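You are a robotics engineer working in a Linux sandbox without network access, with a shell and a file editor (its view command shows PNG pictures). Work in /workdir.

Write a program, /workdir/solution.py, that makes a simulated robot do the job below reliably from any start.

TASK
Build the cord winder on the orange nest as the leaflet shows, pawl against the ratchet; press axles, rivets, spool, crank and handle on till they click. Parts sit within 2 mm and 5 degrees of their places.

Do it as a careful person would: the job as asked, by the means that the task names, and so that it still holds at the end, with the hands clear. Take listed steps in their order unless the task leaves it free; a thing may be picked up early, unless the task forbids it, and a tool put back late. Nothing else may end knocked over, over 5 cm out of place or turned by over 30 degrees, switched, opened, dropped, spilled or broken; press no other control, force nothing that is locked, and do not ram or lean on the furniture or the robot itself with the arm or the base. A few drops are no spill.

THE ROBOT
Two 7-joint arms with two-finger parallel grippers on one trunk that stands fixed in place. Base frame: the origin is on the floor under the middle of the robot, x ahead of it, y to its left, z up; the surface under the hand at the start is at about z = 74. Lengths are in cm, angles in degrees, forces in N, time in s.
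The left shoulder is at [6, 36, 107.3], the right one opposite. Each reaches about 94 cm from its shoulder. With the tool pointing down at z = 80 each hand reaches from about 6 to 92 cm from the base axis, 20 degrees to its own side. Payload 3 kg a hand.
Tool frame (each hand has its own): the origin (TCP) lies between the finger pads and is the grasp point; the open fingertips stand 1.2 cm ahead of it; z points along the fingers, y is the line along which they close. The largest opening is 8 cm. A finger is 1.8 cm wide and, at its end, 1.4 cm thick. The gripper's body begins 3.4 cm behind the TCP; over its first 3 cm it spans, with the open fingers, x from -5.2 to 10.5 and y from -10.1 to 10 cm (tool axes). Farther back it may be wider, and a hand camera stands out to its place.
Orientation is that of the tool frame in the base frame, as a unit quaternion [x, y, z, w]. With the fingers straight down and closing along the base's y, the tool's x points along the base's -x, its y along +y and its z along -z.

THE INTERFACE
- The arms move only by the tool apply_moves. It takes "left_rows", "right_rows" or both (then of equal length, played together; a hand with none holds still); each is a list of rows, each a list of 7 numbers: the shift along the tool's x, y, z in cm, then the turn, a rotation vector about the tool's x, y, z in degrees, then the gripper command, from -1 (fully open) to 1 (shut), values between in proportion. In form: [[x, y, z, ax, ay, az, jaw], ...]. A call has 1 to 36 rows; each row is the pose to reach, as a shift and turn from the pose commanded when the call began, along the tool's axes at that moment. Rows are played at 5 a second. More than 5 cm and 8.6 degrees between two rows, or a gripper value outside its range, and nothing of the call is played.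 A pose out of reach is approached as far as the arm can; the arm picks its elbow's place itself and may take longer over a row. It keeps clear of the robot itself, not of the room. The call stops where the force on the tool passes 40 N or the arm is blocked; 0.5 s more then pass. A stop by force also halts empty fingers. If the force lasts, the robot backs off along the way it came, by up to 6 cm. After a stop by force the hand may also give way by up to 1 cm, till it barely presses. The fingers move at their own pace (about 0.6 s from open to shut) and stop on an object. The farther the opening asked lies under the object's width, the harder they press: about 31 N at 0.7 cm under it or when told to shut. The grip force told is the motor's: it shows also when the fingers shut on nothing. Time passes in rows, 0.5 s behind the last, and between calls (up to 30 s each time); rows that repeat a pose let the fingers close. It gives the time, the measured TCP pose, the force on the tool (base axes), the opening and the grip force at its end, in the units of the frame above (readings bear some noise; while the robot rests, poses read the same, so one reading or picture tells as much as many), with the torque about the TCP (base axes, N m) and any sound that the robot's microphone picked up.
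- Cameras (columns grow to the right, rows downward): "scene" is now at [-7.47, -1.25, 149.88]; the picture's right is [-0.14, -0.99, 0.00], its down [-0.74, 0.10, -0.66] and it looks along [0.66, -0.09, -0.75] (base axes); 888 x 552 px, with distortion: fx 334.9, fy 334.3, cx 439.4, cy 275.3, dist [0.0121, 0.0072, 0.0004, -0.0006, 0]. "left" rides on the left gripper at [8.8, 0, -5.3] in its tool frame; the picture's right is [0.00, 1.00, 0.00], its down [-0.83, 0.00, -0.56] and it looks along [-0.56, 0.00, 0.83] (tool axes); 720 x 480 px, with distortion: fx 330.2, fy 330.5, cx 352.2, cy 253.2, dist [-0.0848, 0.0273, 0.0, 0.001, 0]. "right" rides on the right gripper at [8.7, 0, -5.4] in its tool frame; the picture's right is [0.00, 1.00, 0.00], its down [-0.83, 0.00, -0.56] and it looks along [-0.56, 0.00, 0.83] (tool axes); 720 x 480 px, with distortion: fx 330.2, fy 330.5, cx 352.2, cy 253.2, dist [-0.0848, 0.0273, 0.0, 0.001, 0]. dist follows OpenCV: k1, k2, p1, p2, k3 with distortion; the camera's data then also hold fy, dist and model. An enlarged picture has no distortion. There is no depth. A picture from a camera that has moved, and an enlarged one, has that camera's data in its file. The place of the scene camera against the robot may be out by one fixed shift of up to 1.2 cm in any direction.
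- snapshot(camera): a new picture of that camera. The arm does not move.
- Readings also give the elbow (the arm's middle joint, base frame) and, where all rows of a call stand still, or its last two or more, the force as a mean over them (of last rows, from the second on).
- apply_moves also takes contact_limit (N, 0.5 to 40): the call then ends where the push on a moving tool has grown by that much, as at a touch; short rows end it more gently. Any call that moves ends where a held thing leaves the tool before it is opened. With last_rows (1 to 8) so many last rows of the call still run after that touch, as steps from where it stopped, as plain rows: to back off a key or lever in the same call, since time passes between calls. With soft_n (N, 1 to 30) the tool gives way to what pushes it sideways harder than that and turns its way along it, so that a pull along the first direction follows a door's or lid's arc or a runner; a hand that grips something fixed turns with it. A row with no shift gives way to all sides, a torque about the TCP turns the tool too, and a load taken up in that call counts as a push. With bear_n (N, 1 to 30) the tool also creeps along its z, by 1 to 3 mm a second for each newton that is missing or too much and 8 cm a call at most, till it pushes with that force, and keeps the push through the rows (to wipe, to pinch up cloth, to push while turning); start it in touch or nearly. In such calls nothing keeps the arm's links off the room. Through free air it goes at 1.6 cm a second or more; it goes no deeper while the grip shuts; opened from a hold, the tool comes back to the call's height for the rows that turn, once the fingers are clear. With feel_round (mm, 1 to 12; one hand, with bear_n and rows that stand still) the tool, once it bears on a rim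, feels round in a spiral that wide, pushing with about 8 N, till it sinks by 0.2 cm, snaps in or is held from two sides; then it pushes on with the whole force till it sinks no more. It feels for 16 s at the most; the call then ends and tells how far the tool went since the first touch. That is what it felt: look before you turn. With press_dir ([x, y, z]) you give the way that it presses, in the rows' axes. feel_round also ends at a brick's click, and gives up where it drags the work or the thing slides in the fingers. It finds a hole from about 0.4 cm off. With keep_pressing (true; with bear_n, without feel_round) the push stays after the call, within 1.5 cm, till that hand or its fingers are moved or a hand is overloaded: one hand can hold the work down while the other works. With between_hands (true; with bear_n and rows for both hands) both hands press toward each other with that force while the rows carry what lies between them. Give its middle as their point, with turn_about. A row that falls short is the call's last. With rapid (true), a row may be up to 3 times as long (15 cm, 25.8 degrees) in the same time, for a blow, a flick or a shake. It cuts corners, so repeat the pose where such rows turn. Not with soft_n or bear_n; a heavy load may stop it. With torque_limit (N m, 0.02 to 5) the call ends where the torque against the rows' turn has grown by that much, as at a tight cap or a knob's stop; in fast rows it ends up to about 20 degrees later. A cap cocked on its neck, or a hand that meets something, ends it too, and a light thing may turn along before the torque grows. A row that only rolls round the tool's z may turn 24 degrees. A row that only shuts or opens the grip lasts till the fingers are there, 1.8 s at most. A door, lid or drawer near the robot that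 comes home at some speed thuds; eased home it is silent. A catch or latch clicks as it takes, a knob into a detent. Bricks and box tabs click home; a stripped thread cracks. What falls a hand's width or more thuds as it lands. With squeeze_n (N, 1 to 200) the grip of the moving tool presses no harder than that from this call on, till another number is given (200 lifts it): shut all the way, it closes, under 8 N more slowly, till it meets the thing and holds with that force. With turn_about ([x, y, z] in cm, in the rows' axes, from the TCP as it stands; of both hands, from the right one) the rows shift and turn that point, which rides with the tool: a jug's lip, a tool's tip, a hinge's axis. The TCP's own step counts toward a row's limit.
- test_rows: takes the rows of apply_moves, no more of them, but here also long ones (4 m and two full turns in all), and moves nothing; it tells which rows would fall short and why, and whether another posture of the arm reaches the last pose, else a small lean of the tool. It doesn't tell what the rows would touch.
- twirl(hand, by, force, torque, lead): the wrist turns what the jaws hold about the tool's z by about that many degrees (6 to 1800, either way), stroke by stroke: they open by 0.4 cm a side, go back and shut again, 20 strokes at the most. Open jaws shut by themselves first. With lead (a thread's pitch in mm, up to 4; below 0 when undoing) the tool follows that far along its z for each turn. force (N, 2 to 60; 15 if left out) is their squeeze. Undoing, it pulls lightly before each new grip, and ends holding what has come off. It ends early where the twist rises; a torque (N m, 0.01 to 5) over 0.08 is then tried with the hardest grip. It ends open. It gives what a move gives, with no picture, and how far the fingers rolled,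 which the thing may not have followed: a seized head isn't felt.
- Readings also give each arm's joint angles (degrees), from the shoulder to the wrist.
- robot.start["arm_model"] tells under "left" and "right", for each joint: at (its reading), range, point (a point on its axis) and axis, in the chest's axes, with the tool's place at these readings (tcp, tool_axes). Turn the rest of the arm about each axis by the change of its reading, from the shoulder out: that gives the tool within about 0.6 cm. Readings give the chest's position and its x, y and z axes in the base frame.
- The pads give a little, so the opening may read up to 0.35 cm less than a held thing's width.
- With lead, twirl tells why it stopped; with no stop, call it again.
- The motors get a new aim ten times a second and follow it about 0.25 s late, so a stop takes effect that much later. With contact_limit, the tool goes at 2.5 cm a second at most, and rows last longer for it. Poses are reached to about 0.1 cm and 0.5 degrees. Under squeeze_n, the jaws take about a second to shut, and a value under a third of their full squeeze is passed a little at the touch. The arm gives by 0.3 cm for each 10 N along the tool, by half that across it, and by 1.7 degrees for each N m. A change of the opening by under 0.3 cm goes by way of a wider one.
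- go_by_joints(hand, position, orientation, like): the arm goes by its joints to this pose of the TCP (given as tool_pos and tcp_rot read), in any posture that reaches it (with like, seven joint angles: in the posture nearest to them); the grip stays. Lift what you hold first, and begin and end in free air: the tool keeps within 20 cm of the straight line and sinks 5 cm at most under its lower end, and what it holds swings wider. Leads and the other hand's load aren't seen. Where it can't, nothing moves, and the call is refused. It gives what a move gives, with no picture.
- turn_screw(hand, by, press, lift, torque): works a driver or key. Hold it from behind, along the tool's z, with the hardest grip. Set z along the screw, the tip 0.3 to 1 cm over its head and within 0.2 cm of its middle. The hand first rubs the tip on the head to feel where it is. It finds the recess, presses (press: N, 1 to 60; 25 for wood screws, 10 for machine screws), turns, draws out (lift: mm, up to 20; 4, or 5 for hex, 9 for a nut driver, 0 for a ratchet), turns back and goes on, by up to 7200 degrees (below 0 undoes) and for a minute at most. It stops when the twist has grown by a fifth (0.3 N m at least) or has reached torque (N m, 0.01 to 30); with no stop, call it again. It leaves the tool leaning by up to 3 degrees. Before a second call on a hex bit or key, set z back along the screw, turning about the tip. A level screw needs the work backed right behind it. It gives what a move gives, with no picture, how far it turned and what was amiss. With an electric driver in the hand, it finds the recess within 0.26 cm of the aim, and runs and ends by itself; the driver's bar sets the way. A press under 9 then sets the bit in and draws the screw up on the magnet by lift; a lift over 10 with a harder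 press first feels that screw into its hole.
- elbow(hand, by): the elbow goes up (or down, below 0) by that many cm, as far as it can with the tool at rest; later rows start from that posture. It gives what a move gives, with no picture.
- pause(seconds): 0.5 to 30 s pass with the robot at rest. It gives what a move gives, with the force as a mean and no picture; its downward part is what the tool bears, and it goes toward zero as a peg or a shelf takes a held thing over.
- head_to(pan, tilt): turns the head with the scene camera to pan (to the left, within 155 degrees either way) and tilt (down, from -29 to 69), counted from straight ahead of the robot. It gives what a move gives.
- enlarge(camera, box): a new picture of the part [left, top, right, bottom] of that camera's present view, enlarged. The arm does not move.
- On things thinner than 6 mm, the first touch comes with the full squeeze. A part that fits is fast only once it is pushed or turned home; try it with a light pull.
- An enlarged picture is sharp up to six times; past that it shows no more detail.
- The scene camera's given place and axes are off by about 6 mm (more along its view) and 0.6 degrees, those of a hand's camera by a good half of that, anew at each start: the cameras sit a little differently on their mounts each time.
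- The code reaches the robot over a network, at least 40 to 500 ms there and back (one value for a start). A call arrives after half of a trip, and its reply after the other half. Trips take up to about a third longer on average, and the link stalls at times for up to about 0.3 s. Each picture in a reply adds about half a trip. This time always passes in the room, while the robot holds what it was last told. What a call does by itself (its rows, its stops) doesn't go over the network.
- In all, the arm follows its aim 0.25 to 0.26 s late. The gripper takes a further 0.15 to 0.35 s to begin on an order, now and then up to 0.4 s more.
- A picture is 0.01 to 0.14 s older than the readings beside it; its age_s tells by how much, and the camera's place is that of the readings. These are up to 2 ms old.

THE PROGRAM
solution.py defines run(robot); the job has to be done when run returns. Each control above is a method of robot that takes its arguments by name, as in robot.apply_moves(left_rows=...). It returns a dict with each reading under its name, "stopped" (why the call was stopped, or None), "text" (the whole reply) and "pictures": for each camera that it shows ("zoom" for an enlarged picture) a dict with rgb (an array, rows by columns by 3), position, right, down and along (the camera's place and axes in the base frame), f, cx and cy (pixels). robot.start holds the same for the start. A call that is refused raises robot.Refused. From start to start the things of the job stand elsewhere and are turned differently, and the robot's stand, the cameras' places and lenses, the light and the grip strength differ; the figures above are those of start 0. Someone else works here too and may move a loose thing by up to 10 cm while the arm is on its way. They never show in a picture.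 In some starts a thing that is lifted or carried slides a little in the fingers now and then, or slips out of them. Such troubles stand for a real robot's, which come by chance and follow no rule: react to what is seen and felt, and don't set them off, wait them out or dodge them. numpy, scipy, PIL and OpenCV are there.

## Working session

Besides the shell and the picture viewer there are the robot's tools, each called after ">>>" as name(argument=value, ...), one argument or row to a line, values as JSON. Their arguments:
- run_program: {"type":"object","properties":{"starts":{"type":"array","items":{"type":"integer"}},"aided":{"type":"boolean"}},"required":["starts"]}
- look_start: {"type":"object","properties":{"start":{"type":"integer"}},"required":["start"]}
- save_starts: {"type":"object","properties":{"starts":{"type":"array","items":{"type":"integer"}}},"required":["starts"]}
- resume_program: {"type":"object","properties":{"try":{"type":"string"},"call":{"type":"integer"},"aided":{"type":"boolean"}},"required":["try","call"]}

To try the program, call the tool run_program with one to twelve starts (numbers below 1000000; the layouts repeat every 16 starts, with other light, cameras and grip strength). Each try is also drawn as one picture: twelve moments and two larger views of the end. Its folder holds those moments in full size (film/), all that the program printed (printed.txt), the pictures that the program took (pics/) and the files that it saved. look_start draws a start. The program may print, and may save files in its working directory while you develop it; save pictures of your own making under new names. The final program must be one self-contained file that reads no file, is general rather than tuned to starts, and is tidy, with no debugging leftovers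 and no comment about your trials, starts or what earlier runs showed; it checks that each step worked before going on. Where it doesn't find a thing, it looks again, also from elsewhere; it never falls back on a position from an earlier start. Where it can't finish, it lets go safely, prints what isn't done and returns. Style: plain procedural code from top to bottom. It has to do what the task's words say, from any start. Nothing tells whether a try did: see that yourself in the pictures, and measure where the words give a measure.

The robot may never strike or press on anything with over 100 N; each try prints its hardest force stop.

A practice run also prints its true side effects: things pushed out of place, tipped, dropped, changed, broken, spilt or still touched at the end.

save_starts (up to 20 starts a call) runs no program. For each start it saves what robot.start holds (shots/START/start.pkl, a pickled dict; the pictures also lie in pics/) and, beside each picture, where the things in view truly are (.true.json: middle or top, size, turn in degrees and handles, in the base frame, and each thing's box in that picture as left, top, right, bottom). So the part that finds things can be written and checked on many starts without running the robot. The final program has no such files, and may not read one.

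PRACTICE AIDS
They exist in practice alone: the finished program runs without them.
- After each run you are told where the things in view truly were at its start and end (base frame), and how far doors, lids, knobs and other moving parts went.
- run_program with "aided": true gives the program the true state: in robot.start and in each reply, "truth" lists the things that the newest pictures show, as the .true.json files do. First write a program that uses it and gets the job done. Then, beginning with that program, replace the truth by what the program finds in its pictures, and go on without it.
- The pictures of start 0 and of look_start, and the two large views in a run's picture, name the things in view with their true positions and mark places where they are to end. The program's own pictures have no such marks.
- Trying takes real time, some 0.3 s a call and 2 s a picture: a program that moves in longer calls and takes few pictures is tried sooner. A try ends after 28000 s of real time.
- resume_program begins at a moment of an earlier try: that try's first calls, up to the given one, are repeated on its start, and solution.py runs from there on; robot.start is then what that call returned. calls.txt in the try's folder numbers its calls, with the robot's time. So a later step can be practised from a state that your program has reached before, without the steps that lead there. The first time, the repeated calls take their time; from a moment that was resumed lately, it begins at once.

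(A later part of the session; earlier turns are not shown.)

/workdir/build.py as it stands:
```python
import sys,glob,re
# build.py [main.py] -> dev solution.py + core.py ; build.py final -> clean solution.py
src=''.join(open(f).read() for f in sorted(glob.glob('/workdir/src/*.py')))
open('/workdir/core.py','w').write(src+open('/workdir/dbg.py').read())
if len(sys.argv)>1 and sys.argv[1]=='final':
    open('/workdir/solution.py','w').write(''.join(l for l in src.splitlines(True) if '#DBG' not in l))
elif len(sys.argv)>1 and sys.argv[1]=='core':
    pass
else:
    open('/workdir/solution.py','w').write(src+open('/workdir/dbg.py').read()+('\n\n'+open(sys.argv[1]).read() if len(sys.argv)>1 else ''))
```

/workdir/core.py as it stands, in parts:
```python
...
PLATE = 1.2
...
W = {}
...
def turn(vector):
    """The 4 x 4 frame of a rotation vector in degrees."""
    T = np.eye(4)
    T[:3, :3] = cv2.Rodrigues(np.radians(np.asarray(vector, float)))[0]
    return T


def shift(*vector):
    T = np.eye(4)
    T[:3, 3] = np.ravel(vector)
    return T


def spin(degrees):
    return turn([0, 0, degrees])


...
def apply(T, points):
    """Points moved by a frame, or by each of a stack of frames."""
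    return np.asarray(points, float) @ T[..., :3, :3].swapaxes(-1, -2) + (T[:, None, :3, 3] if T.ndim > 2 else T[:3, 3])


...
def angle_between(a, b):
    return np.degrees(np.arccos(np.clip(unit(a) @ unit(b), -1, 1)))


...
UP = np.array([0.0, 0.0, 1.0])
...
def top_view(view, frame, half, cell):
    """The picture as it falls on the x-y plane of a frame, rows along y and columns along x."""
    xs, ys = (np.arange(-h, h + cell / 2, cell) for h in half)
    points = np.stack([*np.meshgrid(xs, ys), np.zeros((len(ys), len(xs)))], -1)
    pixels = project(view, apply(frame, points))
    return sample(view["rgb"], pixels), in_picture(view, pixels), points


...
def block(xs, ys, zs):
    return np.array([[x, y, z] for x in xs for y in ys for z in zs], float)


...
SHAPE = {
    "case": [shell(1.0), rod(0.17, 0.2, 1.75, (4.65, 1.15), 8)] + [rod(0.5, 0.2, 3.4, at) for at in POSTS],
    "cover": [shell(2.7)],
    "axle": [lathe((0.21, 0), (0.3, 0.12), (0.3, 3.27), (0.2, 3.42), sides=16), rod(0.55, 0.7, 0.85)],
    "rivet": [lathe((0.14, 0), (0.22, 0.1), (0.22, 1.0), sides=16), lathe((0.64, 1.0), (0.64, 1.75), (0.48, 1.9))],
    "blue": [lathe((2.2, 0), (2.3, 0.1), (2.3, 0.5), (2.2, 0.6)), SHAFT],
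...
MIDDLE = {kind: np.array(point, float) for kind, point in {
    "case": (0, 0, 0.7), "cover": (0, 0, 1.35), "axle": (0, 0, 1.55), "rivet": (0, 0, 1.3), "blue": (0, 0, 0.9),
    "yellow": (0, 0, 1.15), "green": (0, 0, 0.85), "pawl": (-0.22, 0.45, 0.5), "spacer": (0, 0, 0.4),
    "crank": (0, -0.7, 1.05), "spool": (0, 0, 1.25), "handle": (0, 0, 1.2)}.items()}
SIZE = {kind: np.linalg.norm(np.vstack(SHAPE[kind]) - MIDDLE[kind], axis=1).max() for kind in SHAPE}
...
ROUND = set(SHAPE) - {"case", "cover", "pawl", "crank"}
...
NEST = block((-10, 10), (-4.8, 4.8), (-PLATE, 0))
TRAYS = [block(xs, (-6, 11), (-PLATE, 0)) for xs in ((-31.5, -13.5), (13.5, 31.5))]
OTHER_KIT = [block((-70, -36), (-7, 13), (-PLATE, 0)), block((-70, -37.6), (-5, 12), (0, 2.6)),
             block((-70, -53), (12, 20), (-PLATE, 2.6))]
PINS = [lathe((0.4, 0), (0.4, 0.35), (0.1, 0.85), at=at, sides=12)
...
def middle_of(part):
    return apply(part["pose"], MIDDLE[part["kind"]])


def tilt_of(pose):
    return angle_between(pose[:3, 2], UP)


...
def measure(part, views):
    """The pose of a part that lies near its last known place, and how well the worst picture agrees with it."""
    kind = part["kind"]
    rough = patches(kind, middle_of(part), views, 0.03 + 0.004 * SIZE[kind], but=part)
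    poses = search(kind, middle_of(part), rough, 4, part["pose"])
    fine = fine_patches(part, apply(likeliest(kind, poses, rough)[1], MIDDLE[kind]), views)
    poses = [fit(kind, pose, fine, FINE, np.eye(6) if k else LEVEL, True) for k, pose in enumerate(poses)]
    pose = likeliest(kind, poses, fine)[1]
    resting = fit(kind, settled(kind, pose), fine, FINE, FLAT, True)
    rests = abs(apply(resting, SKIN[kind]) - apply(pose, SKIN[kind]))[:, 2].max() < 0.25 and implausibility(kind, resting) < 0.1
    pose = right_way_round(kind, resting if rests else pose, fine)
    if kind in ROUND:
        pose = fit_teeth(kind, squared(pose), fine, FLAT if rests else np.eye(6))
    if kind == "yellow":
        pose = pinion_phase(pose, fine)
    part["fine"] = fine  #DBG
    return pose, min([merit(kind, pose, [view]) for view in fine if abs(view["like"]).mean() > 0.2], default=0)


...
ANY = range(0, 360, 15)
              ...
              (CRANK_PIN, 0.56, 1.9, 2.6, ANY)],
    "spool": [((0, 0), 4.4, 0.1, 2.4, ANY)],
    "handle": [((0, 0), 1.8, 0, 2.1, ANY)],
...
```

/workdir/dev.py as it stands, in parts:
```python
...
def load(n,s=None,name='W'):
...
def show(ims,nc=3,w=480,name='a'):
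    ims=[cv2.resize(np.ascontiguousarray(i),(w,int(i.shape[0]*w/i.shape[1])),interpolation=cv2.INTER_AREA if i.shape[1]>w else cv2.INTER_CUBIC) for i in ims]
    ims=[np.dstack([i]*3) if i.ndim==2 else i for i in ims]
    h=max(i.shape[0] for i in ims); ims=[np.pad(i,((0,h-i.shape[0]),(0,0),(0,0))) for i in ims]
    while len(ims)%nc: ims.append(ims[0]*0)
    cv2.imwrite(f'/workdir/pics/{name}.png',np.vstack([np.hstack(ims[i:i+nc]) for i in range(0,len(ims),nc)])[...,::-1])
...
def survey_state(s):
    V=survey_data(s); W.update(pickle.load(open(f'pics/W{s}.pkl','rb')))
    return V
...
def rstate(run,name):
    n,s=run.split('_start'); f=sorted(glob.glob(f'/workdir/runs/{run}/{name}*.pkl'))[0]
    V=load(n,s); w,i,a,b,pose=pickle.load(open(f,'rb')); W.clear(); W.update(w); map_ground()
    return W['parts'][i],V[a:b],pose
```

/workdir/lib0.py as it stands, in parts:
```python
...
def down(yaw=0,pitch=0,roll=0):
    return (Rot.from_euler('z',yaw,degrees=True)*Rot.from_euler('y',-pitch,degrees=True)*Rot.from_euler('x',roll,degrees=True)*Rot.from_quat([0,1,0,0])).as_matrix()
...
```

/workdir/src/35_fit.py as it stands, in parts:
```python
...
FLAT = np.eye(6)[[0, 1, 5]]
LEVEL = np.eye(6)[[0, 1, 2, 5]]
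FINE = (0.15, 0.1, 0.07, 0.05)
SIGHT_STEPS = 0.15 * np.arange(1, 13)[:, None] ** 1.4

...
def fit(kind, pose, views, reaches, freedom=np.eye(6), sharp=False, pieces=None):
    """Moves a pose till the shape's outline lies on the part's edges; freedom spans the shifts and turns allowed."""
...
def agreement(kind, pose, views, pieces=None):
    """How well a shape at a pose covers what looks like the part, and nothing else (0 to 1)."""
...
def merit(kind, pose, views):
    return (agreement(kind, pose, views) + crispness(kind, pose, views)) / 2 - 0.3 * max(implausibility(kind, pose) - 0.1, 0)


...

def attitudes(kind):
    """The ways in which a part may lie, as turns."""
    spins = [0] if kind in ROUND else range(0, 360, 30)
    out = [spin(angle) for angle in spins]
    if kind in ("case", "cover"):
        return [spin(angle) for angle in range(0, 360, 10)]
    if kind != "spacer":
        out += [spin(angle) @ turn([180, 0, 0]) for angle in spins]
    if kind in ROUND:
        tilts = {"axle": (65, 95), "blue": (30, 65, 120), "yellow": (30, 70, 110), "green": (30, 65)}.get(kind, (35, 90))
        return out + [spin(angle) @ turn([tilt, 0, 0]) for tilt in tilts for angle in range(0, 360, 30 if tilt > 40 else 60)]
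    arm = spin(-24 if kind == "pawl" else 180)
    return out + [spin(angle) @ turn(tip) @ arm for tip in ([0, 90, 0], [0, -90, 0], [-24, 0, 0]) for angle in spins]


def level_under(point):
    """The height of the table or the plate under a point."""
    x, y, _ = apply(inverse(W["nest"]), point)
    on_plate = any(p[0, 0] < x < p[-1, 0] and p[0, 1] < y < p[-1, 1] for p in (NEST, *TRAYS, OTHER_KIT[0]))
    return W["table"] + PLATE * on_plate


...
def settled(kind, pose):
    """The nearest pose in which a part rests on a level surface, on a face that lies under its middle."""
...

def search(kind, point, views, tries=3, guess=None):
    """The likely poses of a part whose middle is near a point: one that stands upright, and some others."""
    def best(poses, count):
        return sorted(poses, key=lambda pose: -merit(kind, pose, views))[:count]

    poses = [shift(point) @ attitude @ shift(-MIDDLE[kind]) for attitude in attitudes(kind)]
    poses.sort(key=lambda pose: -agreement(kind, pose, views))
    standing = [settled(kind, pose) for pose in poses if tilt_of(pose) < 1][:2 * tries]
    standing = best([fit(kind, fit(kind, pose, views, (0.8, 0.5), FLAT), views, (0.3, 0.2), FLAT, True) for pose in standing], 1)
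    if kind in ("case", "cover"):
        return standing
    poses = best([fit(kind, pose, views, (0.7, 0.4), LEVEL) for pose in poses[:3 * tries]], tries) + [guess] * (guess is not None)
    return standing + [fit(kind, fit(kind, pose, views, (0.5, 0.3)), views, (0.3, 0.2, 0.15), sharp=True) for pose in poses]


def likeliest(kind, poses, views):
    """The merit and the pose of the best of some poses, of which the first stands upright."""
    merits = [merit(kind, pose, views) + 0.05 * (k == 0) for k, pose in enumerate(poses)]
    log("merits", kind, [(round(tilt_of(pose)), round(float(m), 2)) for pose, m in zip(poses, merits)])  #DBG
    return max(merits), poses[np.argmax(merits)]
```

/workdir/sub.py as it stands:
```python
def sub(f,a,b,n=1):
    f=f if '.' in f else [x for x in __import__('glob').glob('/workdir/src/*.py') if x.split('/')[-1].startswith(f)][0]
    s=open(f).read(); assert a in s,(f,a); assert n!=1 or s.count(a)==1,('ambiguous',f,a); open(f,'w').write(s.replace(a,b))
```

View /workdir/pics/a.png

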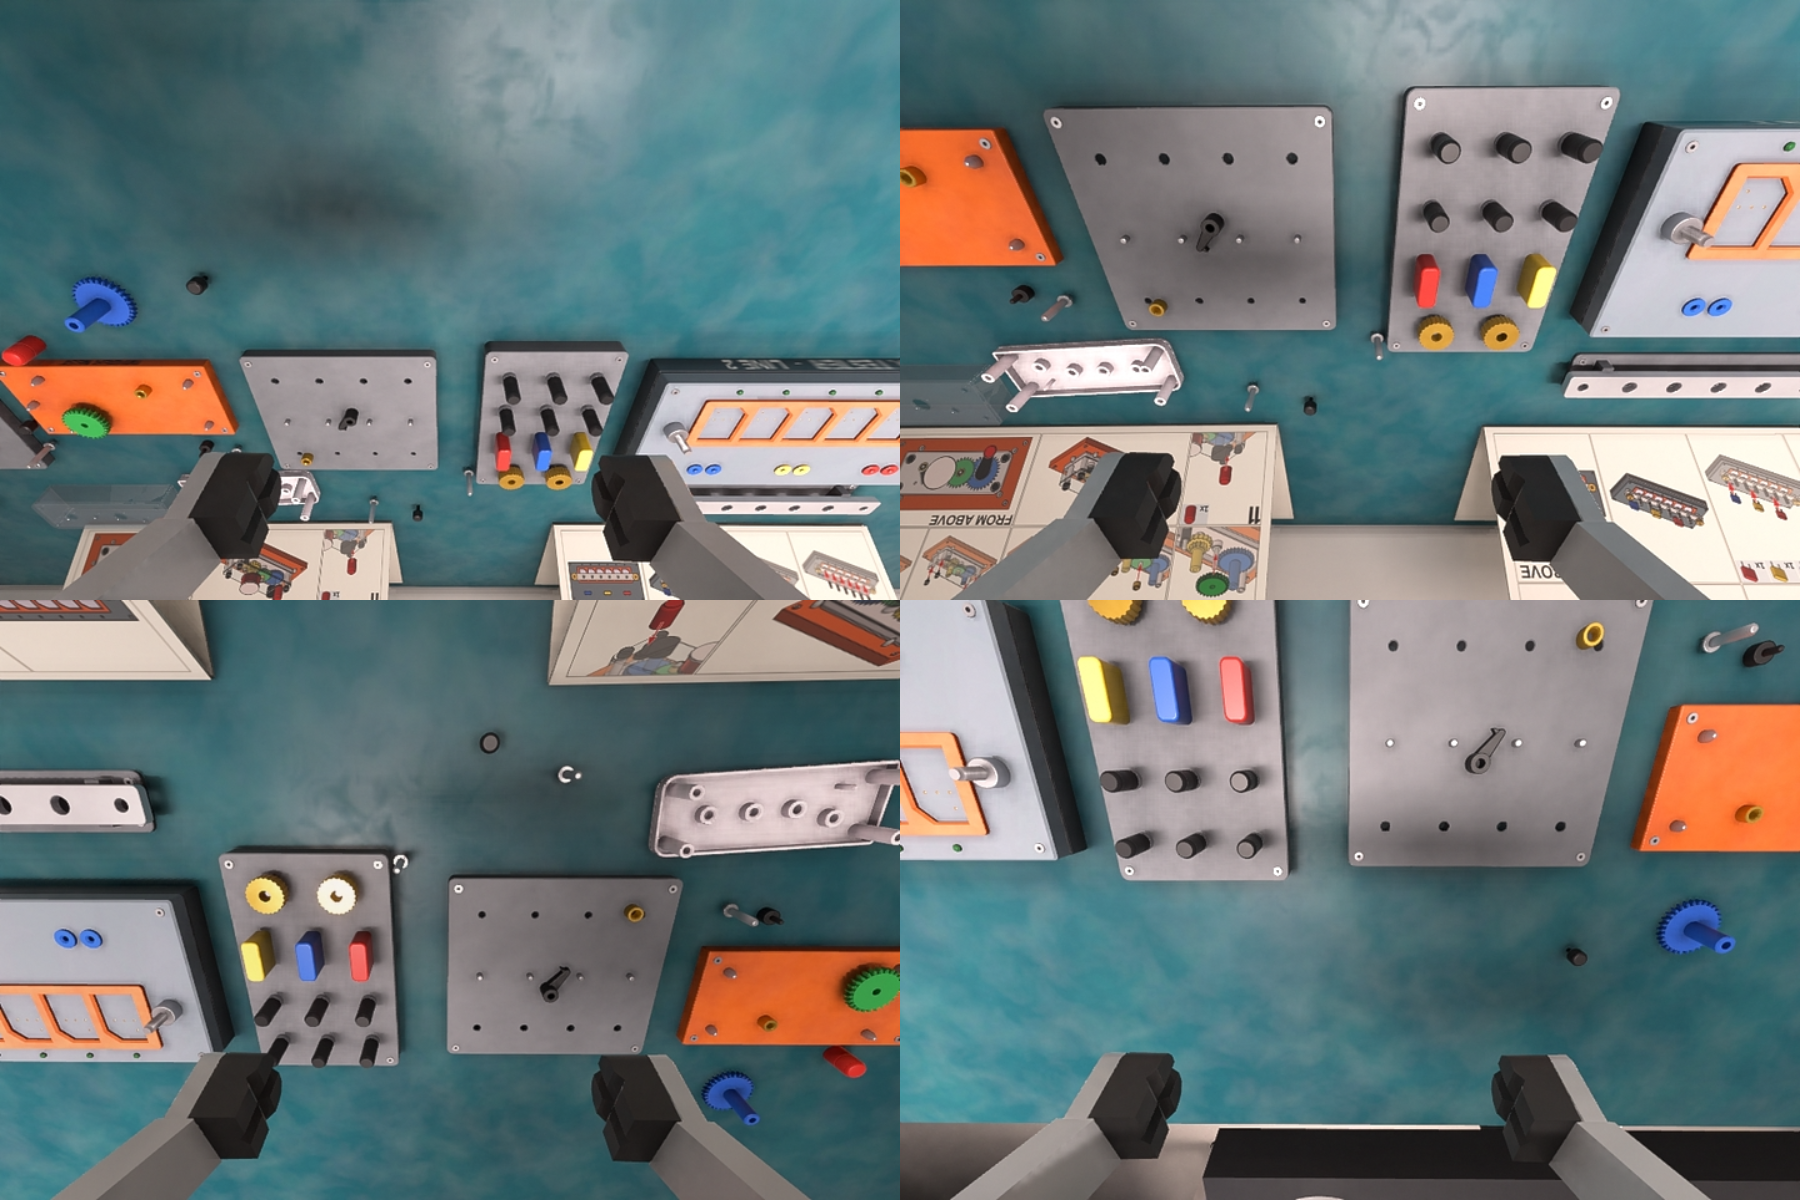

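```bash
cd /workdir && cat > e.py <<'E'
from dev import *
V=load(27,33,'s3')
vs=[V[k] for k in (19,20,21,22,23,24,25,26)]
N=W['nest']
# plane sweep of colour agreement over the neighbouring kit
fr=lambda h:N@shift(-52,6,h)
hs=np.arange(-1.4,8,0.1)
cost=[]
for h in hs:
    ims=[top_view(v,fr(h),(20,18),0.1) for v in vs]
    rgb=np.array([np.float32(i[0]) for i in ims]); ok=np.array([i[1] for i in ims])
    g=np.sqrt(rgb).mean(-1)
    e=np.array([cv2.GaussianBlur(a,(0,0),1)-cv2.GaussianBlur(a,(0,0),4) for a in g])*ok
    s=(e.sum(0)**2-(e**2).sum(0))
    num=cv2.GaussianBlur(s,(0,0),4); den=cv2.GaussianBlur((e**2).sum(0)*np.maximum(ok.sum(0)-1,1),(0,0),4)+0.02
    cost.append(num/den)
cost=np.array(cost);H=hs[cost.argmax(0)];C=cost.max(0)
col=cv2.applyColorMap(np.uint8(np.clip((H+1.4)/8*255,0,255)),cv2.COLORMAP_TURBO)[...,::-1]*(C>0.35)[...,None]
im=top_view(vs[3],fr(0.6),(20,18),0.1)[0]
show([np.uint8(col[::-1]),im[::-1],top_view(vs[4],fr(0.6),(20,18),0.1)[0][::-1]],3,800)
for name,(x,y) in dict(s1=(-37,12.2),s2=(-37,-6),s3=(-46,12.2),s4=(-46,-6),knob=(-39,9.5),red=(-39,5),peg=(-39,-3.5),peg2=(-39,0.5)).items():
    r,c=int((y-6+18)*10),int((x+52+20)*10); w=C[r-8:r+9,c-8:c+9];k=np.unravel_index(w.argmax(),w.shape);print(name,H[r-8:r+9,c-8:c+9][k].round(2),w.max().round(2), H[r-8:r+9,c-8:c+9][w>0.4].max(initial=-9).round(2))
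for x0 in range(-72,-32,4):
    c=int((x0+72)*10);print(x0,[round(float(np.percentile(H[r:r+40,c:c+40][C[r:r+40,c:c+40]>0.5],95)),1) if (C[r:r+40,c:c+40]>0.5).sum()>20 else None for r in range(0,360,40)])
E
timeout 600 python3 e.py
```

```text
s1 0.7 0.67 0.8
s2 0.4 0.9 0.6
s3 1.9 0.49 6.0
s4 0.4 0.49 7.9
knob 2.0 0.91 2.0
red 2.7 0.68 2.7
peg 1.0 0.72 3.2
peg2 1.0 0.72 3.2
-72 [None, 2.3, 3.4, -1.1, None, 2.8, 2.2, 1.3, -0.4]
-68 [None, 2.4, 3.4, 2.1, None, 4.1, 5.1, 1.3, 3.3]
-64 [-1.2, 2.4, 4.7, 2.5, 5.3, 7.1, 5.1, 1.4, None]
-60 [-0.9, 2.4, 4.6, 2.8, 2.5, 4.0, 1.3, 1.3, -1.1]
-56 [None, 2.3, 2.7, 2.4, 2.0, 2.5, 1.3, 1.3, -0.4]
-52 [None, 3.7, 5.9, 3.7, 4.3, 2.3, 0.5, 5.6, -0.8]
-48 [-1.1, 1.0, 5.9, 7.2, 2.8, 3.1, 5.4, -1.2, -1.2]
-44 [-1.1, 3.2, 3.3, 3.3, 2.8, 2.0, 0.5, None, None]
-40 [-1.2, 1.0, 3.2, 1.0, 2.7, 2.0, 0.5, None, -1.1]
-36 [None, 0.4, 0.5, 0.5, 0.5, 0.4, None, -1.2, None]
```

View /workdir/pics/a.png

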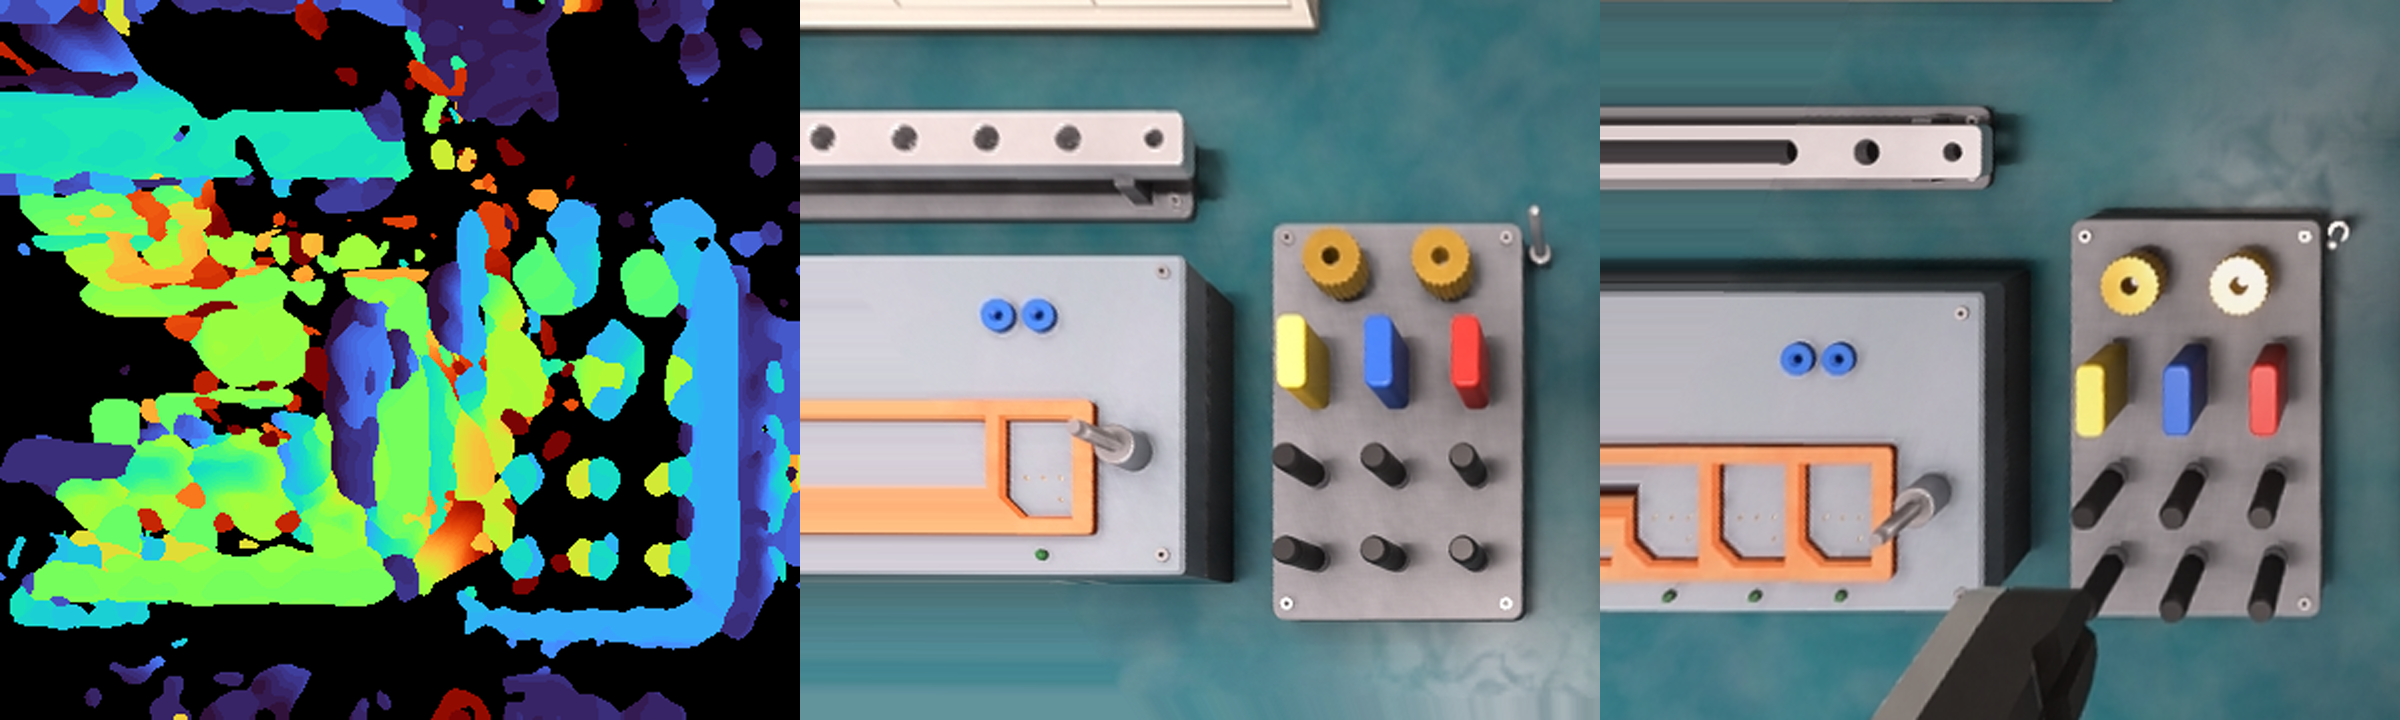

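```bash
cd /workdir && cat src/30_see.py; cat > e.py <<'E'
from dev import *
out=[]
for s in range(16):
    V=survey_state(s)
    N=W['nest']
    best=max(V[:8],key=lambda v:-np.linalg.norm(v['T'][:2,3]-apply(N,[-40,3,0])[:2]))
    im=top_view(best,N@shift(-42,3,0.5),(9,12),0.05)[0].copy()
    for x in (-35.9,-37.6): c=int((x+51)/0.05); im[:,c]=(255,0,255)
    for y in (-7,12.9): r=int((y+9)/0.05); im[r]=(255,0,255)
    out.append(im[::-1])
show(out,8,240)
E
timeout 600 python3 e.py
```

```text
# ---------------------------------------------------------------- telling parts from the bench

UNKNOWN, TABLE, TRAY, TRAY_SIDE, ORANGE, BUILT = range(6)


def ramp(value, middle, width):
    return np.clip((value - middle) / width, -1, 1)


def paint(image, view, pieces, frame, value, grow=0):
    """Fills the outlines of convex pieces in an image."""
    into_camera = inverse(view["T"]) @ frame
    for piece in pieces:
        local = apply(into_camera, piece)
        if local[:, 2].max() > 0.5:
            pixels = local[:, :2] / np.maximum(local[:, 2:], 0.5) * view["f"] + view["centre"]
            hull = cv2.convexHull(np.round(np.clip(pixels, -3e4, 3e4) * 16).astype(np.int32))
            cv2.fillConvexPoly(image, hull, value, shift=4)
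            if grow:
                cv2.polylines(image, [hull], True, value, 2 * grow + 1, shift=4)
    return image


def patch(view, point, radius, size):
    """A picture turned toward a point and cut down to its surroundings."""
    T = view["T"].copy()
    T[:3, :3] = swing(T[:3, 2], point - T[:3, 3])[:3, :3] @ T[:3, :3]
    cell = 2 * radius / size
    out = dict(view, T=T, f=np.linalg.norm(point - T[:3, 3]) / cell, centre=np.full(2, (size - 1) / 2), cell=cell)
    pixels = project(view, T[:3, 3] + rays(out, np.stack(np.meshgrid(np.arange(size), np.arange(size)), -1)))
    out["grain"] = max(1.0, out["f"] / view["f"])
    rgb = view["rgb"] if out["f"] > 0.6 * view["f"] else cv2.GaussianBlur(view["rgb"], (0, 0), 0.4 * view["f"] / out["f"])
    out["rgb"], out["seen"] = sample(rgb, pixels), in_picture(view, pixels)
    if "change" in view:
        out["change"] = sample(view["change"], pixels)
    return out


def backdrop(view, colour=None, but=None):
    """What each pixel would show without the parts sought, which pixels are hidden, and which show parts of a colour."""
    nest, shape = W["nest"], view["rgb"].shape[:2]
    grow = int(round(view.get("grain", 1) + 0.03 / view.get("cell", 0.1)))
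    labels = np.zeros(shape, np.uint8)
    front = -27
    paint(labels, view, [block((x, x + 10.6), (y, y + (34 - front) / 6), [-PLATE])
                         for x in np.arange(-53, 50, 10.5) for y in np.linspace(front, 34, 7)[:-1]], nest, TABLE)
    paint(labels, view, W.get("leaflet", []) + [block((-70, -44), (22, 40), (-PLATE, 0))], nest, UNKNOWN, grow)
    plates = [(NEST, ORANGE, ORANGE)] + [(tray, TRAY_SIDE, TRAY) for tray in TRAYS]
    for plate, side, top in sorted(plates, key=lambda p: -np.linalg.norm(apply(nest, p[0].mean(0)) - view["T"][:3, 3])):
        paint(labels, view, [plate], nest, TRAY_SIDE if top == TRAY else UNKNOWN, grow)
        inset = plate - np.sign(plate - plate.mean(0)) * np.array([1, 1, 0]) * (0.12 + grow * view.get("cell", 0.1))
        paint(labels, view, [inset[inset[:, 2] == 0] if top == TRAY else inset], nest, top)
    paint(labels, view, PINS + MARKS, nest, UNKNOWN, grow)
    hidden = np.uint8(~view["seen"]) if "seen" in view else np.zeros(shape, np.uint8)
    paint(hidden, view, OTHER_KIT + W.get("leaflet", []), nest, 1, grow)
    for (frame, opening), body in zip(view["hands"], ([], BODY)):
        paint(hidden, view, fingers(FINGER[0], opening), frame, 1, grow - 1)
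        paint(hidden, view, [side for piece in FINGER[1:] for side in fingers(piece, opening)] + body, frame, 1, grow + 2)
    alike = np.zeros(shape, np.uint8)
    for part in sorted(W["parts"], key=lambda part: "seat" in part):
        if part is not but and part["pose"] is not None:
            pieces = TOOTHED.get(part["kind"], SHAPE[part["kind"]])
            paint(labels, view, pieces, part["pose"], BUILT if "seat" in part else UNKNOWN, grow + 1)
            if COLOUR[part["kind"]] == colour:
                paint(alike, view, pieces, part["pose"], 1, grow + 1)
    return labels, hidden > 0, alike > 0


def local_mean(values, weights, view, radius):
    """The weighted mean of the values within about that many cm of each pixel."""
    step = max(1, int(radius / view.get("cell", 0.1) / 4))
    small = [cv2.resize(np.float32(a), None, fx=1 / step, fy=1 / step, interpolation=cv2.INTER_AREA)
             for a in (values * weights, weights)]
    top, bottom = (cv2.GaussianBlur(a, (0, 0), 4) + 0.01 * a.mean() for a in small)
    return cv2.resize(top / (bottom + 1e-9), values.shape[::-1])


def likeness(view, colour, but=None):
    """Adds to a picture how much each pixel speaks for a part of a colour (1) or against it (-1)."""
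    labels, hidden, alike = backdrop(view, colour, but)
    red, green, blue = cv2.split(cv2.GaussianBlur(view["rgb"], (0, 0), 0.6) * np.float32(W["camera"][view["camera"]]["white"]))
    bright = np.maximum(np.maximum(red, green), blue)
    norm = bright + 10
    teal, warm, lemon = ((green + blue) / 2 - red) / norm, (red - green) / norm, (green - blue) / norm
    maps = {"blue": np.minimum(ramp(0.45 * np.minimum(warm, 0) - lemon, 0.13, 0.05), ramp(bright, 35, 15)),
            "green": np.minimum(ramp(lemon, 0.12, 0.06), ramp(-warm, 0.14, 0.06)),
            "yellow": np.minimum(ramp(lemon - 0.45 * np.maximum(warm, 0), 0.16, 0.08), ramp(warm, -0.1, 0.05)),
            "red": np.minimum(ramp(warm, 0.27, 0.1), ramp(0.2 * warm - lemon, 0.0, 0.04))}
    coloured = np.max(list(maps.values()), 0)
    bare = (labels == TABLE) & ~hidden & (coloured < 0) & (teal > 0.06)
    usual = local_mean(teal, bare, view, 2.5)
    usual = local_mean(teal, bare & (teal > 0.8 * usual), view, 2.0) + 1e-3
    grey = (labels == TRAY) & ~hidden & (coloured < 0)
    shade = local_mean(bright, grey, view, 2.5)
    shade = bright / (local_mean(bright, grey & (abs(bright - shade) < 0.25 * shade), view, 2.0) + 1)
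    dark = ramp(-bright / (local_mean(bright, bare, view, 2.0) + 1), -0.4, 0.12)
    plain = np.select([labels == TABLE, labels == TRAY, labels == ORANGE],
                      [np.maximum(ramp(-teal / usual, -0.55, 0.25), dark), np.maximum(ramp(-shade, -0.67, 0.2), ramp(shade, 1.3, 0.1)),
                       ramp(-warm, -0.16, 0.08)], np.minimum(ramp(-np.maximum(teal, warm), -0.2, 0.1), 0))
    ray = rays(view, np.stack(np.meshgrid(*map(np.arange, labels.shape[::-1])), -1))
    slant = np.hypot(ray[..., 0], ray[..., 1]) / abs(ray[..., 2])
    maps["plain"] = np.where((coloured > 0) | ((labels == TRAY) & (slant < 0.25) & (plain < 0)), 0, plain)
    maps["steel"] = np.where(bare, np.maximum(maps["plain"], 0.6 * ramp(-teal / usual, -0.8, 0.12)), maps["plain"])
    maps["spool"] = np.maximum(maps["red"], np.where(labels == TRAY, np.maximum(ramp(shade, 1.15, 0.2), -0.2), maps["plain"]))
    maps["yellow"] = np.where(labels == ORANGE, np.maximum(maps["yellow"], ramp(lemon, 0.26, 0.08) * 0.5), maps["yellow"])
    wide = local_mean(teal, bare & (teal > 0.95 * local_mean(teal, bare, view, 6)), view, 5) + 1e-3
    maps["clear"] = np.where((labels == TABLE) & (coloured < 0) & (slant > 0.4), ramp(-teal / wide, -0.76, 0.15), 0)
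    like, change = maps[colour], view.get("change", 0) * (labels == BUILT)
    if colour in ("blue", "green", "yellow", "red"):
        like = np.where(alike, np.minimum(like, change), like)
    elif "change" in view:
        like = np.where(labels == BUILT, change, like)
    view.update(like=np.float32(like * ~hidden), free=np.float32(~hidden), open=~hidden & (labels != TRAY) & (labels != ORANGE))


def mark_change(view, before):
    """Adds to a picture how much each pixel differs from an earlier picture taken at the same place."""
    height, width = view["rgb"].shape[:2]
    pixels = np.stack(np.meshgrid(np.arange(width), np.arange(height)), -1)
    earlier = sample(before["rgb"], project(before, on_plane(view, pixels, W["nest"][2, 3] + 2)))
    now, then = (np.log(cv2.GaussianBlur(np.float32(rgb), (0, 0), 0.8) + 20) for rgb in (view["rgb"], earlier))
    then += np.median((now - then)[::4, ::4], (0, 1))
    near = np.ones((5, 5), np.uint8)
    gaps = now - np.clip(now, cv2.erode(then, near), cv2.dilate(then, near))
    view["change"] = np.float32(ramp(abs(gaps).max(-1), 0.22, 0.12))


def set_white(views):
    """Takes the trays as grey for each hand's camera."""
    for hand in SIDE:
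        greys = np.vstack([view["rgb"][(backdrop(view)[0] == TRAY) & (view["rgb"].max(-1) < 250)][::20]
                           for view in views if view["camera"] == hand])
        grey = np.median(greys / (greys.mean(1, keepdims=True) + 1), 0)
        W["camera"][hand]["white"] = grey.mean() / grey


def find_leaflet(views):
    """The leaflet as a sloping board, in the frame of the nest."""
    frame, votes, counts = W["nest"] @ shift(0, 25, -PLATE), 0, 0
    for view in views:
        rgb, seen, points = top_view(view, frame, (36, 8), 0.2)
        red, green, blue = cv2.split(rgb * np.float32(W["camera"][view["camera"]]["white"]))
        seen &= project(view, apply(frame, points))[..., 1] < 330
        votes, counts = votes + seen * ((green + blue) / 2 - red < 0.1 * (blue + 10)), counts + seen
    evidence = np.where(counts > 0, np.where(votes > 0.9 * counts, 1.0, -1.0), 0)
    x, y = points[0, :, 0], points[:, 0, 1]
    best = (-1e9,)
    for slope in np.arange(-0.2, 0.201, 0.01):
        for foot in np.arange(-5, 4, 0.1):
            behind = y[:, None] - foot - slope * x
            columns = (evidence * ((behind > 0) & (behind < 2))).sum(0) - (evidence * ((behind < 0) & (behind > -1))).sum(0)
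            sums = np.convolve(columns, np.ones(210), "valid")
            best = max(best, (sums.max(), slope, foot, x[sums.argmax()] + 21))
    _, slope, foot, middle = best
    board = shift(middle, 25 + foot + slope * middle, -PLATE) @ spin(np.degrees(np.arctan(slope)))
    W["board"] = W["nest"] @ board @ turn([-LEAFLET_LEAN, 0, 0])
    W["leaflet"] = [apply(board @ turn([-LEAFLET_LEAN, 0, 0]), block((x, x + 11), (-0.2, 1), (0, 9))) for x in (-22, -11, 0, 11)] \
        + [apply(board, block((x, x + 11), (-0.6, 12), [0])) for x in (-22, -11, 0, 11)]
```

View /workdir/pics/a.png

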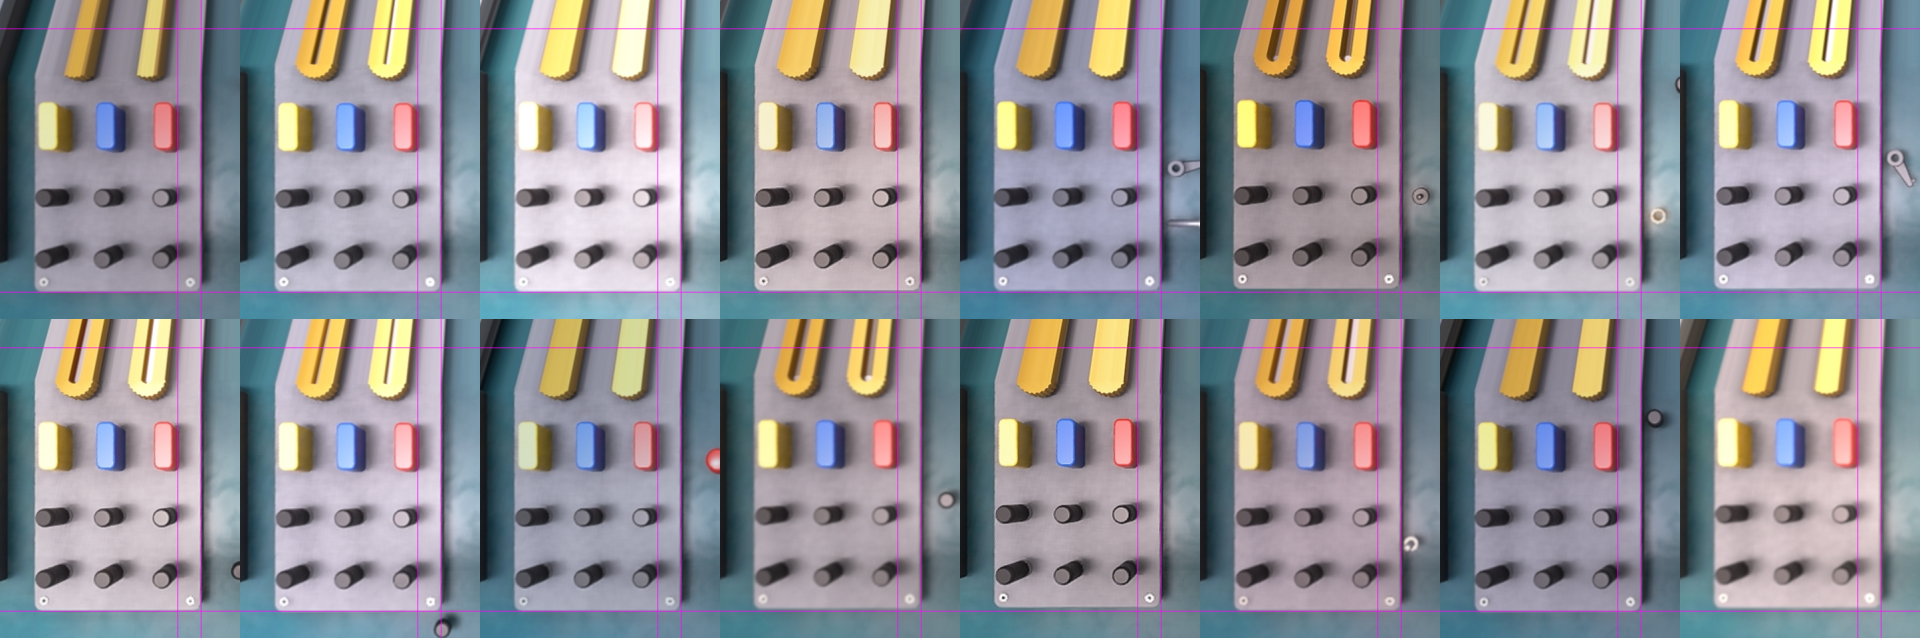

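```bash
cd /workdir && cp -r src src_bak10
cat > e.py <<'E'
from dev import *
for kind in ('crank','pawl','blue','yellow','green','axle','rivet','handle','spool'):
    c=np.vstack(SHAPE[kind])-MIDDLE[kind]; h=ConvexHull(c); seen=[]
    for e in h.equations:
        n=e[:3]; foot=-e[3]*n
        if (h.equations[:,:3]@foot+h.equations[:,3]).max()<1e-4 and not any(angle_between(n,m)<(8 if kind not in ROUND else 0) or (kind in ROUND and abs(n[2]-m[2])<0.03) for m in seen):
            seen.append(n)
    print(kind,[(round(angle_between(-n,UP)),round(np.degrees(np.arctan2(n[1],n[0])))) for n in seen])
E
timeout 100 python3 e.py; cat t4.py; cat ev_survey.py; cat sub.py
```

```text
crank [(134, 6), (134, 174), (162, 96), (90, -171), (90, -9), (25, -96), (90, 96), (50, -152), (50, -28), (90, 84), (0, 0)]
pawl [(158, 118), (90, 35), (90, -62), (0, 0), (90, -157), (180, 0)]
blue [(117, 51), (0, 0), (180, 0)]
yellow [(108, -28), (0, 0), (180, 180)]
green [(90, -6), (0, 0), (180, 0)]
axle [(96, -129), (180, -180), (0, 180)]
rivet [(65, -11), (90, -96), (137, -96), (0, 180), (180, 0)]
handle [(90, -84), (146, 6), (0, 0), (180, 0)]
spool [(90, -6), (180, -180), (0, 0)]
from dev import *
import sys
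core.log=lambda *a:None
for f in sorted(glob.glob('runs/026_start3[079]/o*_near_*.pkl')):
    kind=f.split('_')[-1][:-4]
    if kind not in sys.argv[1:]: continue
    run,name=f.split('/')[1:]
    part,views,old=rstate(run,name[:4]+'_near')
    pose,score=measure(part,views); d=inverse(old)@pose
    print(run,kind,round(score,2),np.round(d[:3,3],2),round(wrap(heading(d),PITCH.get(kind,360)),1),round(tilt_of(pose)))
from dev import *
import sys
NAME={'white gear case':'case','clear gear cover':'cover','blue drive gear':'blue','green idler gear':'green','yellow ratchet gear':'yellow','long black pawl':'pawl','brass spacer':'spacer','steel axle':'axle','black push rivet':'rivet'}
quiet=len(sys.argv)>2
if quiet: core.log=lambda *a:None
for s in map(int,sys.argv[1:]):
    V=survey_data(s); t=time.time(); W['table']=W['nest'][2,3]-PLATE
    W['parts']=[{'kind':k,'pose':None} for k in COUNT for _ in range(COUNT[k])]
    set_white(V); find_leaflet(V); map_ground(); find_parts(V)
    out=[]
    for th in truth(s):
        k=NAME.get(th['name'])
        if not k: continue
        def c(p):
            P=np.vstack(SHAPE[k]); return apply(p['pose'],(P.min(0)+P.max(0))/2)
        ps=[p for p in W['parts'] if p['kind']==k and p['pose'] is not None]
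        if not ps: out.append(f'{k} MISSING'); continue
        p=min(ps,key=lambda p:np.linalg.norm(c(p)-th['centre'])); e=np.linalg.norm(c(p)-th['centre'])
        dt=tilt_of(p['pose'])-th['tilt']
        if k=='spacer': dt=min(tilt_of(p['pose']),180-tilt_of(p['pose']))-min(th['tilt'],180-th['tilt'])
        dy=0 if k in ROUND else wrap(heading(p['pose'])-th['yaw'])
        if e>0.3 or abs(dt)>12 or abs(dy)>8 or p['score']<0.6: out.append(f"{k}@{th['centre'][:2]} e{e:.1f} tilt{th['tilt']}{dt:+.0f} yaw{dy:+.0f} s{p['score']:.2f}")
    for p in W['parts']:
        if p['kind'] in('crank','spool','handle'): out.append(p['kind'][:2]+(' MISSING' if p['pose'] is None else f" {tilt_of(p['pose']):.0f} {p['score']:.2f}"))
    print(s,f'{time.time()-t:.0f}s','; '.join(out),flush=True)
    pickle.dump({k:v for k,v in W.items() if k!='robot'},open(f'pics/W{s}.pkl','wb'))
def sub(f,a,b,n=1):
    f=f if '.' in f else [x for x in __import__('glob').glob('/workdir/src/*.py') if x.split('/')[-1].startswith(f)][0]
    s=open(f).read(); assert a in s,(f,a); assert n!=1 or s.count(a)==1,('ambiguous',f,a); open(f,'w').write(s.replace(a,b))
```

```bash
cd /workdir && python3 - <<'E'
from sub import sub
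sub('15','''OTHER_KIT = [block((-70, -36), (-7, 13), (-PLATE, 0)), block((-70, -37.6), (-5, 12), (0, 2.6)),
             block((-70, -53), (12, 20), (-PLATE, 2.6))]''','''OTHER_KIT = [block((-70, -35.9), (-7, 12.9), (-PLATE, 0.55)), block((-70, -37.6), (-5, 12), (0, 3.3)),
             block((-70, -52), (12, 20), (-PLATE, 2.6)), block((-70, -53), (-1, 3), (0, 7.5))]''')
sub('50','''"spool": [((0, 0), 4.4, 0.1, 2.4, ANY)]''','''"spool": [((0, 0), 4.4, 1.2, 2.4, ANY)]''')
sub('35','''    on_plate = any(p[0, 0] < x < p[-1, 0] and p[0, 1] < y < p[-1, 1] for p in (NEST, *TRAYS, OTHER_KIT[0]))
    return W["table"] + PLATE * on_plate''','''    tops = [p[-1, 2] for p in (NEST, *TRAYS, OTHER_KIT[0]) if p[0, 0] < x < p[-1, 0] and p[0, 1] < y < p[-1, 1]]
    return W["nest"][2, 3] + max(tops, default=-PLATE)''')
s=open('src/35_fit.py').read()
a=s.index('def attitudes'); b=s.index('def level_under')
s=s[:a]+'''def attitudes(kind):
    """For each way in which a part may lie, the upright one first, its turns about the vertical."""
    ways = []
    for tilt, side in [(0, 0)] + LYING[kind]:
        step = 10 if SIZE[kind] > 5 else 360 if kind in ROUND and tilt % 180 == 0 else 30
        ways.append([spin(angle) @ turn([0, tilt, 0]) @ spin(-side) for angle in range(0, 360, step)])
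    return ways


'''+s[b:]
a=s.index('def search('); b=s.index('def likeliest')
s=s[:a]+'''def search(kind, point, views, tries=2, guess=None):
    """The likely poses of a part whose middle is near a point: one that stands upright, and the best for each way to lie."""
    def best(poses):
        return max(poses, key=lambda pose: merit(kind, pose, views))

    ways = [sorted((shift(point) @ attitude @ shift(-MIDDLE[kind]) for attitude in way), key=lambda pose: -agreement(kind, pose, views))
            for way in attitudes(kind)]
    standing = best([fit(kind, fit(kind, settled(kind, pose), views, (0.8, 0.5), FLAT), views, (0.3, 0.2), FLAT, True)
                     for pose in ways[0][:3 * tries]])
    poses = [standing] + [best([fit(kind, pose, views, (0.7, 0.4), LEVEL) for pose in way[:tries]]) for way in ways[1:]]
    return [standing] + [fit(kind, fit(kind, pose, views, (0.5, 0.3)), views, (0.3, 0.2, 0.15), sharp=True)
                         for pose in poses + [guess] * (guess is not None)]


'''+s[b:]
s=s.replace('''SIGHT_STEPS = 0.15''','''
# The ways in which a part may lie other than upright: how far it is tipped, and which of its sides is then down.
LYING = {"case": [], "cover": [], "crank": [(25, -90), (90, -9), (90, -171), (162, 90)], "pawl": [(90, 35), (90, -157), (170, 118)]}
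LYING.update({kind: [(tilt, 0) for tilt in tilts] for kind, tilts in {
    "axle": (65, 95, 180), "rivet": (55, 90, 180), "blue": (30, 65, 117, 180), "yellow": (30, 70, 108, 180),
    "green": (30, 65, 180), "spacer": (35, 90), "spool": (35, 90, 180), "handle": (35, 90, 180)}.items()})
SIGHT_STEPS = 0.15''')
open('src/35_fit.py','w').write(s)
sub('37','poses = search(kind, middle_of(part), rough, 4, part["pose"])','poses = search(kind, middle_of(part), rough, 3, part["pose"])')
E
python3 build.py core >/dev/null; cat > e.py <<'E'
from dev import *
for kind in ('crank','pawl'):
    for way in attitudes(kind):
        P=way[0]; n=-P[2,:3]; print(kind,round(tilt_of(P)),np.round(np.degrees(np.arctan2(n[1],n[0]))),round(tilt_of(settled(kind,shift(45,0,76)@P))))
for run,name in (('027_start33','o384_near'),('027_start33','o390_near'),('027_start33','o396_near'),('027_start33','o377_near'),('027_start33','o348_near'),('027_start45','o052_near'),('027_start45','o046_near')):
    part,views,old=rstate(run,name); t=time.time()
    pose,score=measure(part,views); print(name,score,pose[:3,3],tilt_of(pose),time.time()-t)
E
timeout 600 python3 e.py
```

```text
Traceback (most recent call last):
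  File "/workdir/e.py", line 4, in <module>
    P=way[0]; n=-P[2,:3]; print(kind,round(tilt_of(P)),np.round(np.degrees(np.arctan2(n[1],n[0]))),round(tilt_of(settled(kind,shift(45,0,76)@P))))
                                                                                                                 ~~~~~~~^^^^^^^^^^^^^^^^^^^^^^^
  File "/workdir/core.py", line 1049, in settled
    return shift(0, 0, level_under(middle) - apply(pose, corners)[:, 2].min()) @ pose
                       ~~~~~~~~~~~^^^^^^^^
  File "/workdir/core.py", line 1027, in level_under
    x, y, _ = apply(inverse(W["nest"]), point)
                            ~^^^^^^^^
KeyError: 'nest'
```

```bash
cd /workdir && sed -i 's/^for kind in (.crank.,.pawl.):/ckpt("027_start33","s3")\n&/' e.py && timeout 600 python3 e.py
```

```text
crank 0 -180.0 0
crank 25 -90.0 25
crank 90 -9.0 90
crank 90 -171.0 90
crank 162 90.0 162
pawl 0 -180.0 0
pawl 90 35.0 90
pawl 90 -157.0 90
pawl 170 118.0 180
[   1  3750 v0] merits crank [(0, 0.81), (3, 0.77), (18, 0.76), (102, 0.74), (92, 0.71), (160, 0.91), (3, 0.77)]
[   2  3750 v0] merits crank [(0, 0.75), (3, 0.7), (17, 0.7), (103, 0.7), (91, 0.62), (161, 0.88), (3, 0.7)]
o384_near 0.8439094463013257 [44.071 -2.172 75.838] 162.16393612976523 1.3900516033172607
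[   3  3811 v0] merits crank [(0, 0.8), (4, 0.75), (18, 0.75), (105, 0.65), (94, 0.57), (161, 0.89), (4, 0.75)]
[   3  3811 v0] merits crank [(0, 0.71), (4, 0.68), (18, 0.64), (107, 0.57), (95, 0.49), (161, 0.88), (4, 0.68)]
o390_near 0.8083577536058945 [46.077  0.836 75.838] 162.16393612976506 1.3778855800628662
[   4  3877 v0] merits crank [(0, 0.78), (4, 0.73), (18, 0.71), (93, 0.66), (81, 0.64), (161, 0.9), (4, 0.73)]
[   5  3877 v0] merits crank [(0, 0.72), (3, 0.68), (18, 0.63), (94, 0.6), (79, 0.57), (161, 0.88), (3, 0.68)]
o396_near 0.8533587507532197 [46.035  0.763 75.838] 162.16393612976515 1.3633551597595215
[   6  3676 v0] merits crank [(0, 0.73), (23, 0.89), (23, 0.89), (90, 0.65), (87, 0.59), (165, 0.58), (23, 0.89)]
[   6  3676 v0] merits crank [(0, 0.66), (23, 0.88), (23, 0.88), (90, 0.56), (84, 0.53), (163, 0.46), (23, 0.88)]
o377_near 0.8369948574451216 [45.798  1.352 74.452] 24.583501511976362 1.3846423625946045
[   7  3453 v0] merits crank [(0, 0.75), (16, 0.77), (22, 0.79), (85, 0.66), (89, 0.89), (165, 0.65), (89, 0.89)]
[   8  3453 v0] merits crank [(0, 0.68), (19, 0.73), (21, 0.73), (85, 0.58), (89, 0.88), (164, 0.54), (89, 0.88)]
o348_near 0.8096190016222901 [ 70.96  -29.866  75.084] 89.99999999999979 1.3739936351776123
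[   9   361 v0] merits case [(0, 0.99), (2, 0.97), (2, 0.97)]
[   9   361 v0] merits case [(0, 0.97), (2, 0.96), (2, 0.96)]
[   9   361 v0] ends case [np.float64(0.289), np.float64(0.059)]
o052_near 0.8836292372429809 [57.03   7.563 74.048] 0.0 1.3419444561004639
[  10   293 v0] merits case [(0, 1.02), (0, 0.97), (0, 0.97)]
[  11   293 v0] merits case [(0, 1.02), (1, 0.97), (1, 0.97)]
[  11   293 v0] ends case [np.float64(0.594), np.float64(0.049)]
o046_near 0.9668007210361168 [84.889 15.653 74.048] 0.0 1.3517117500305176
```

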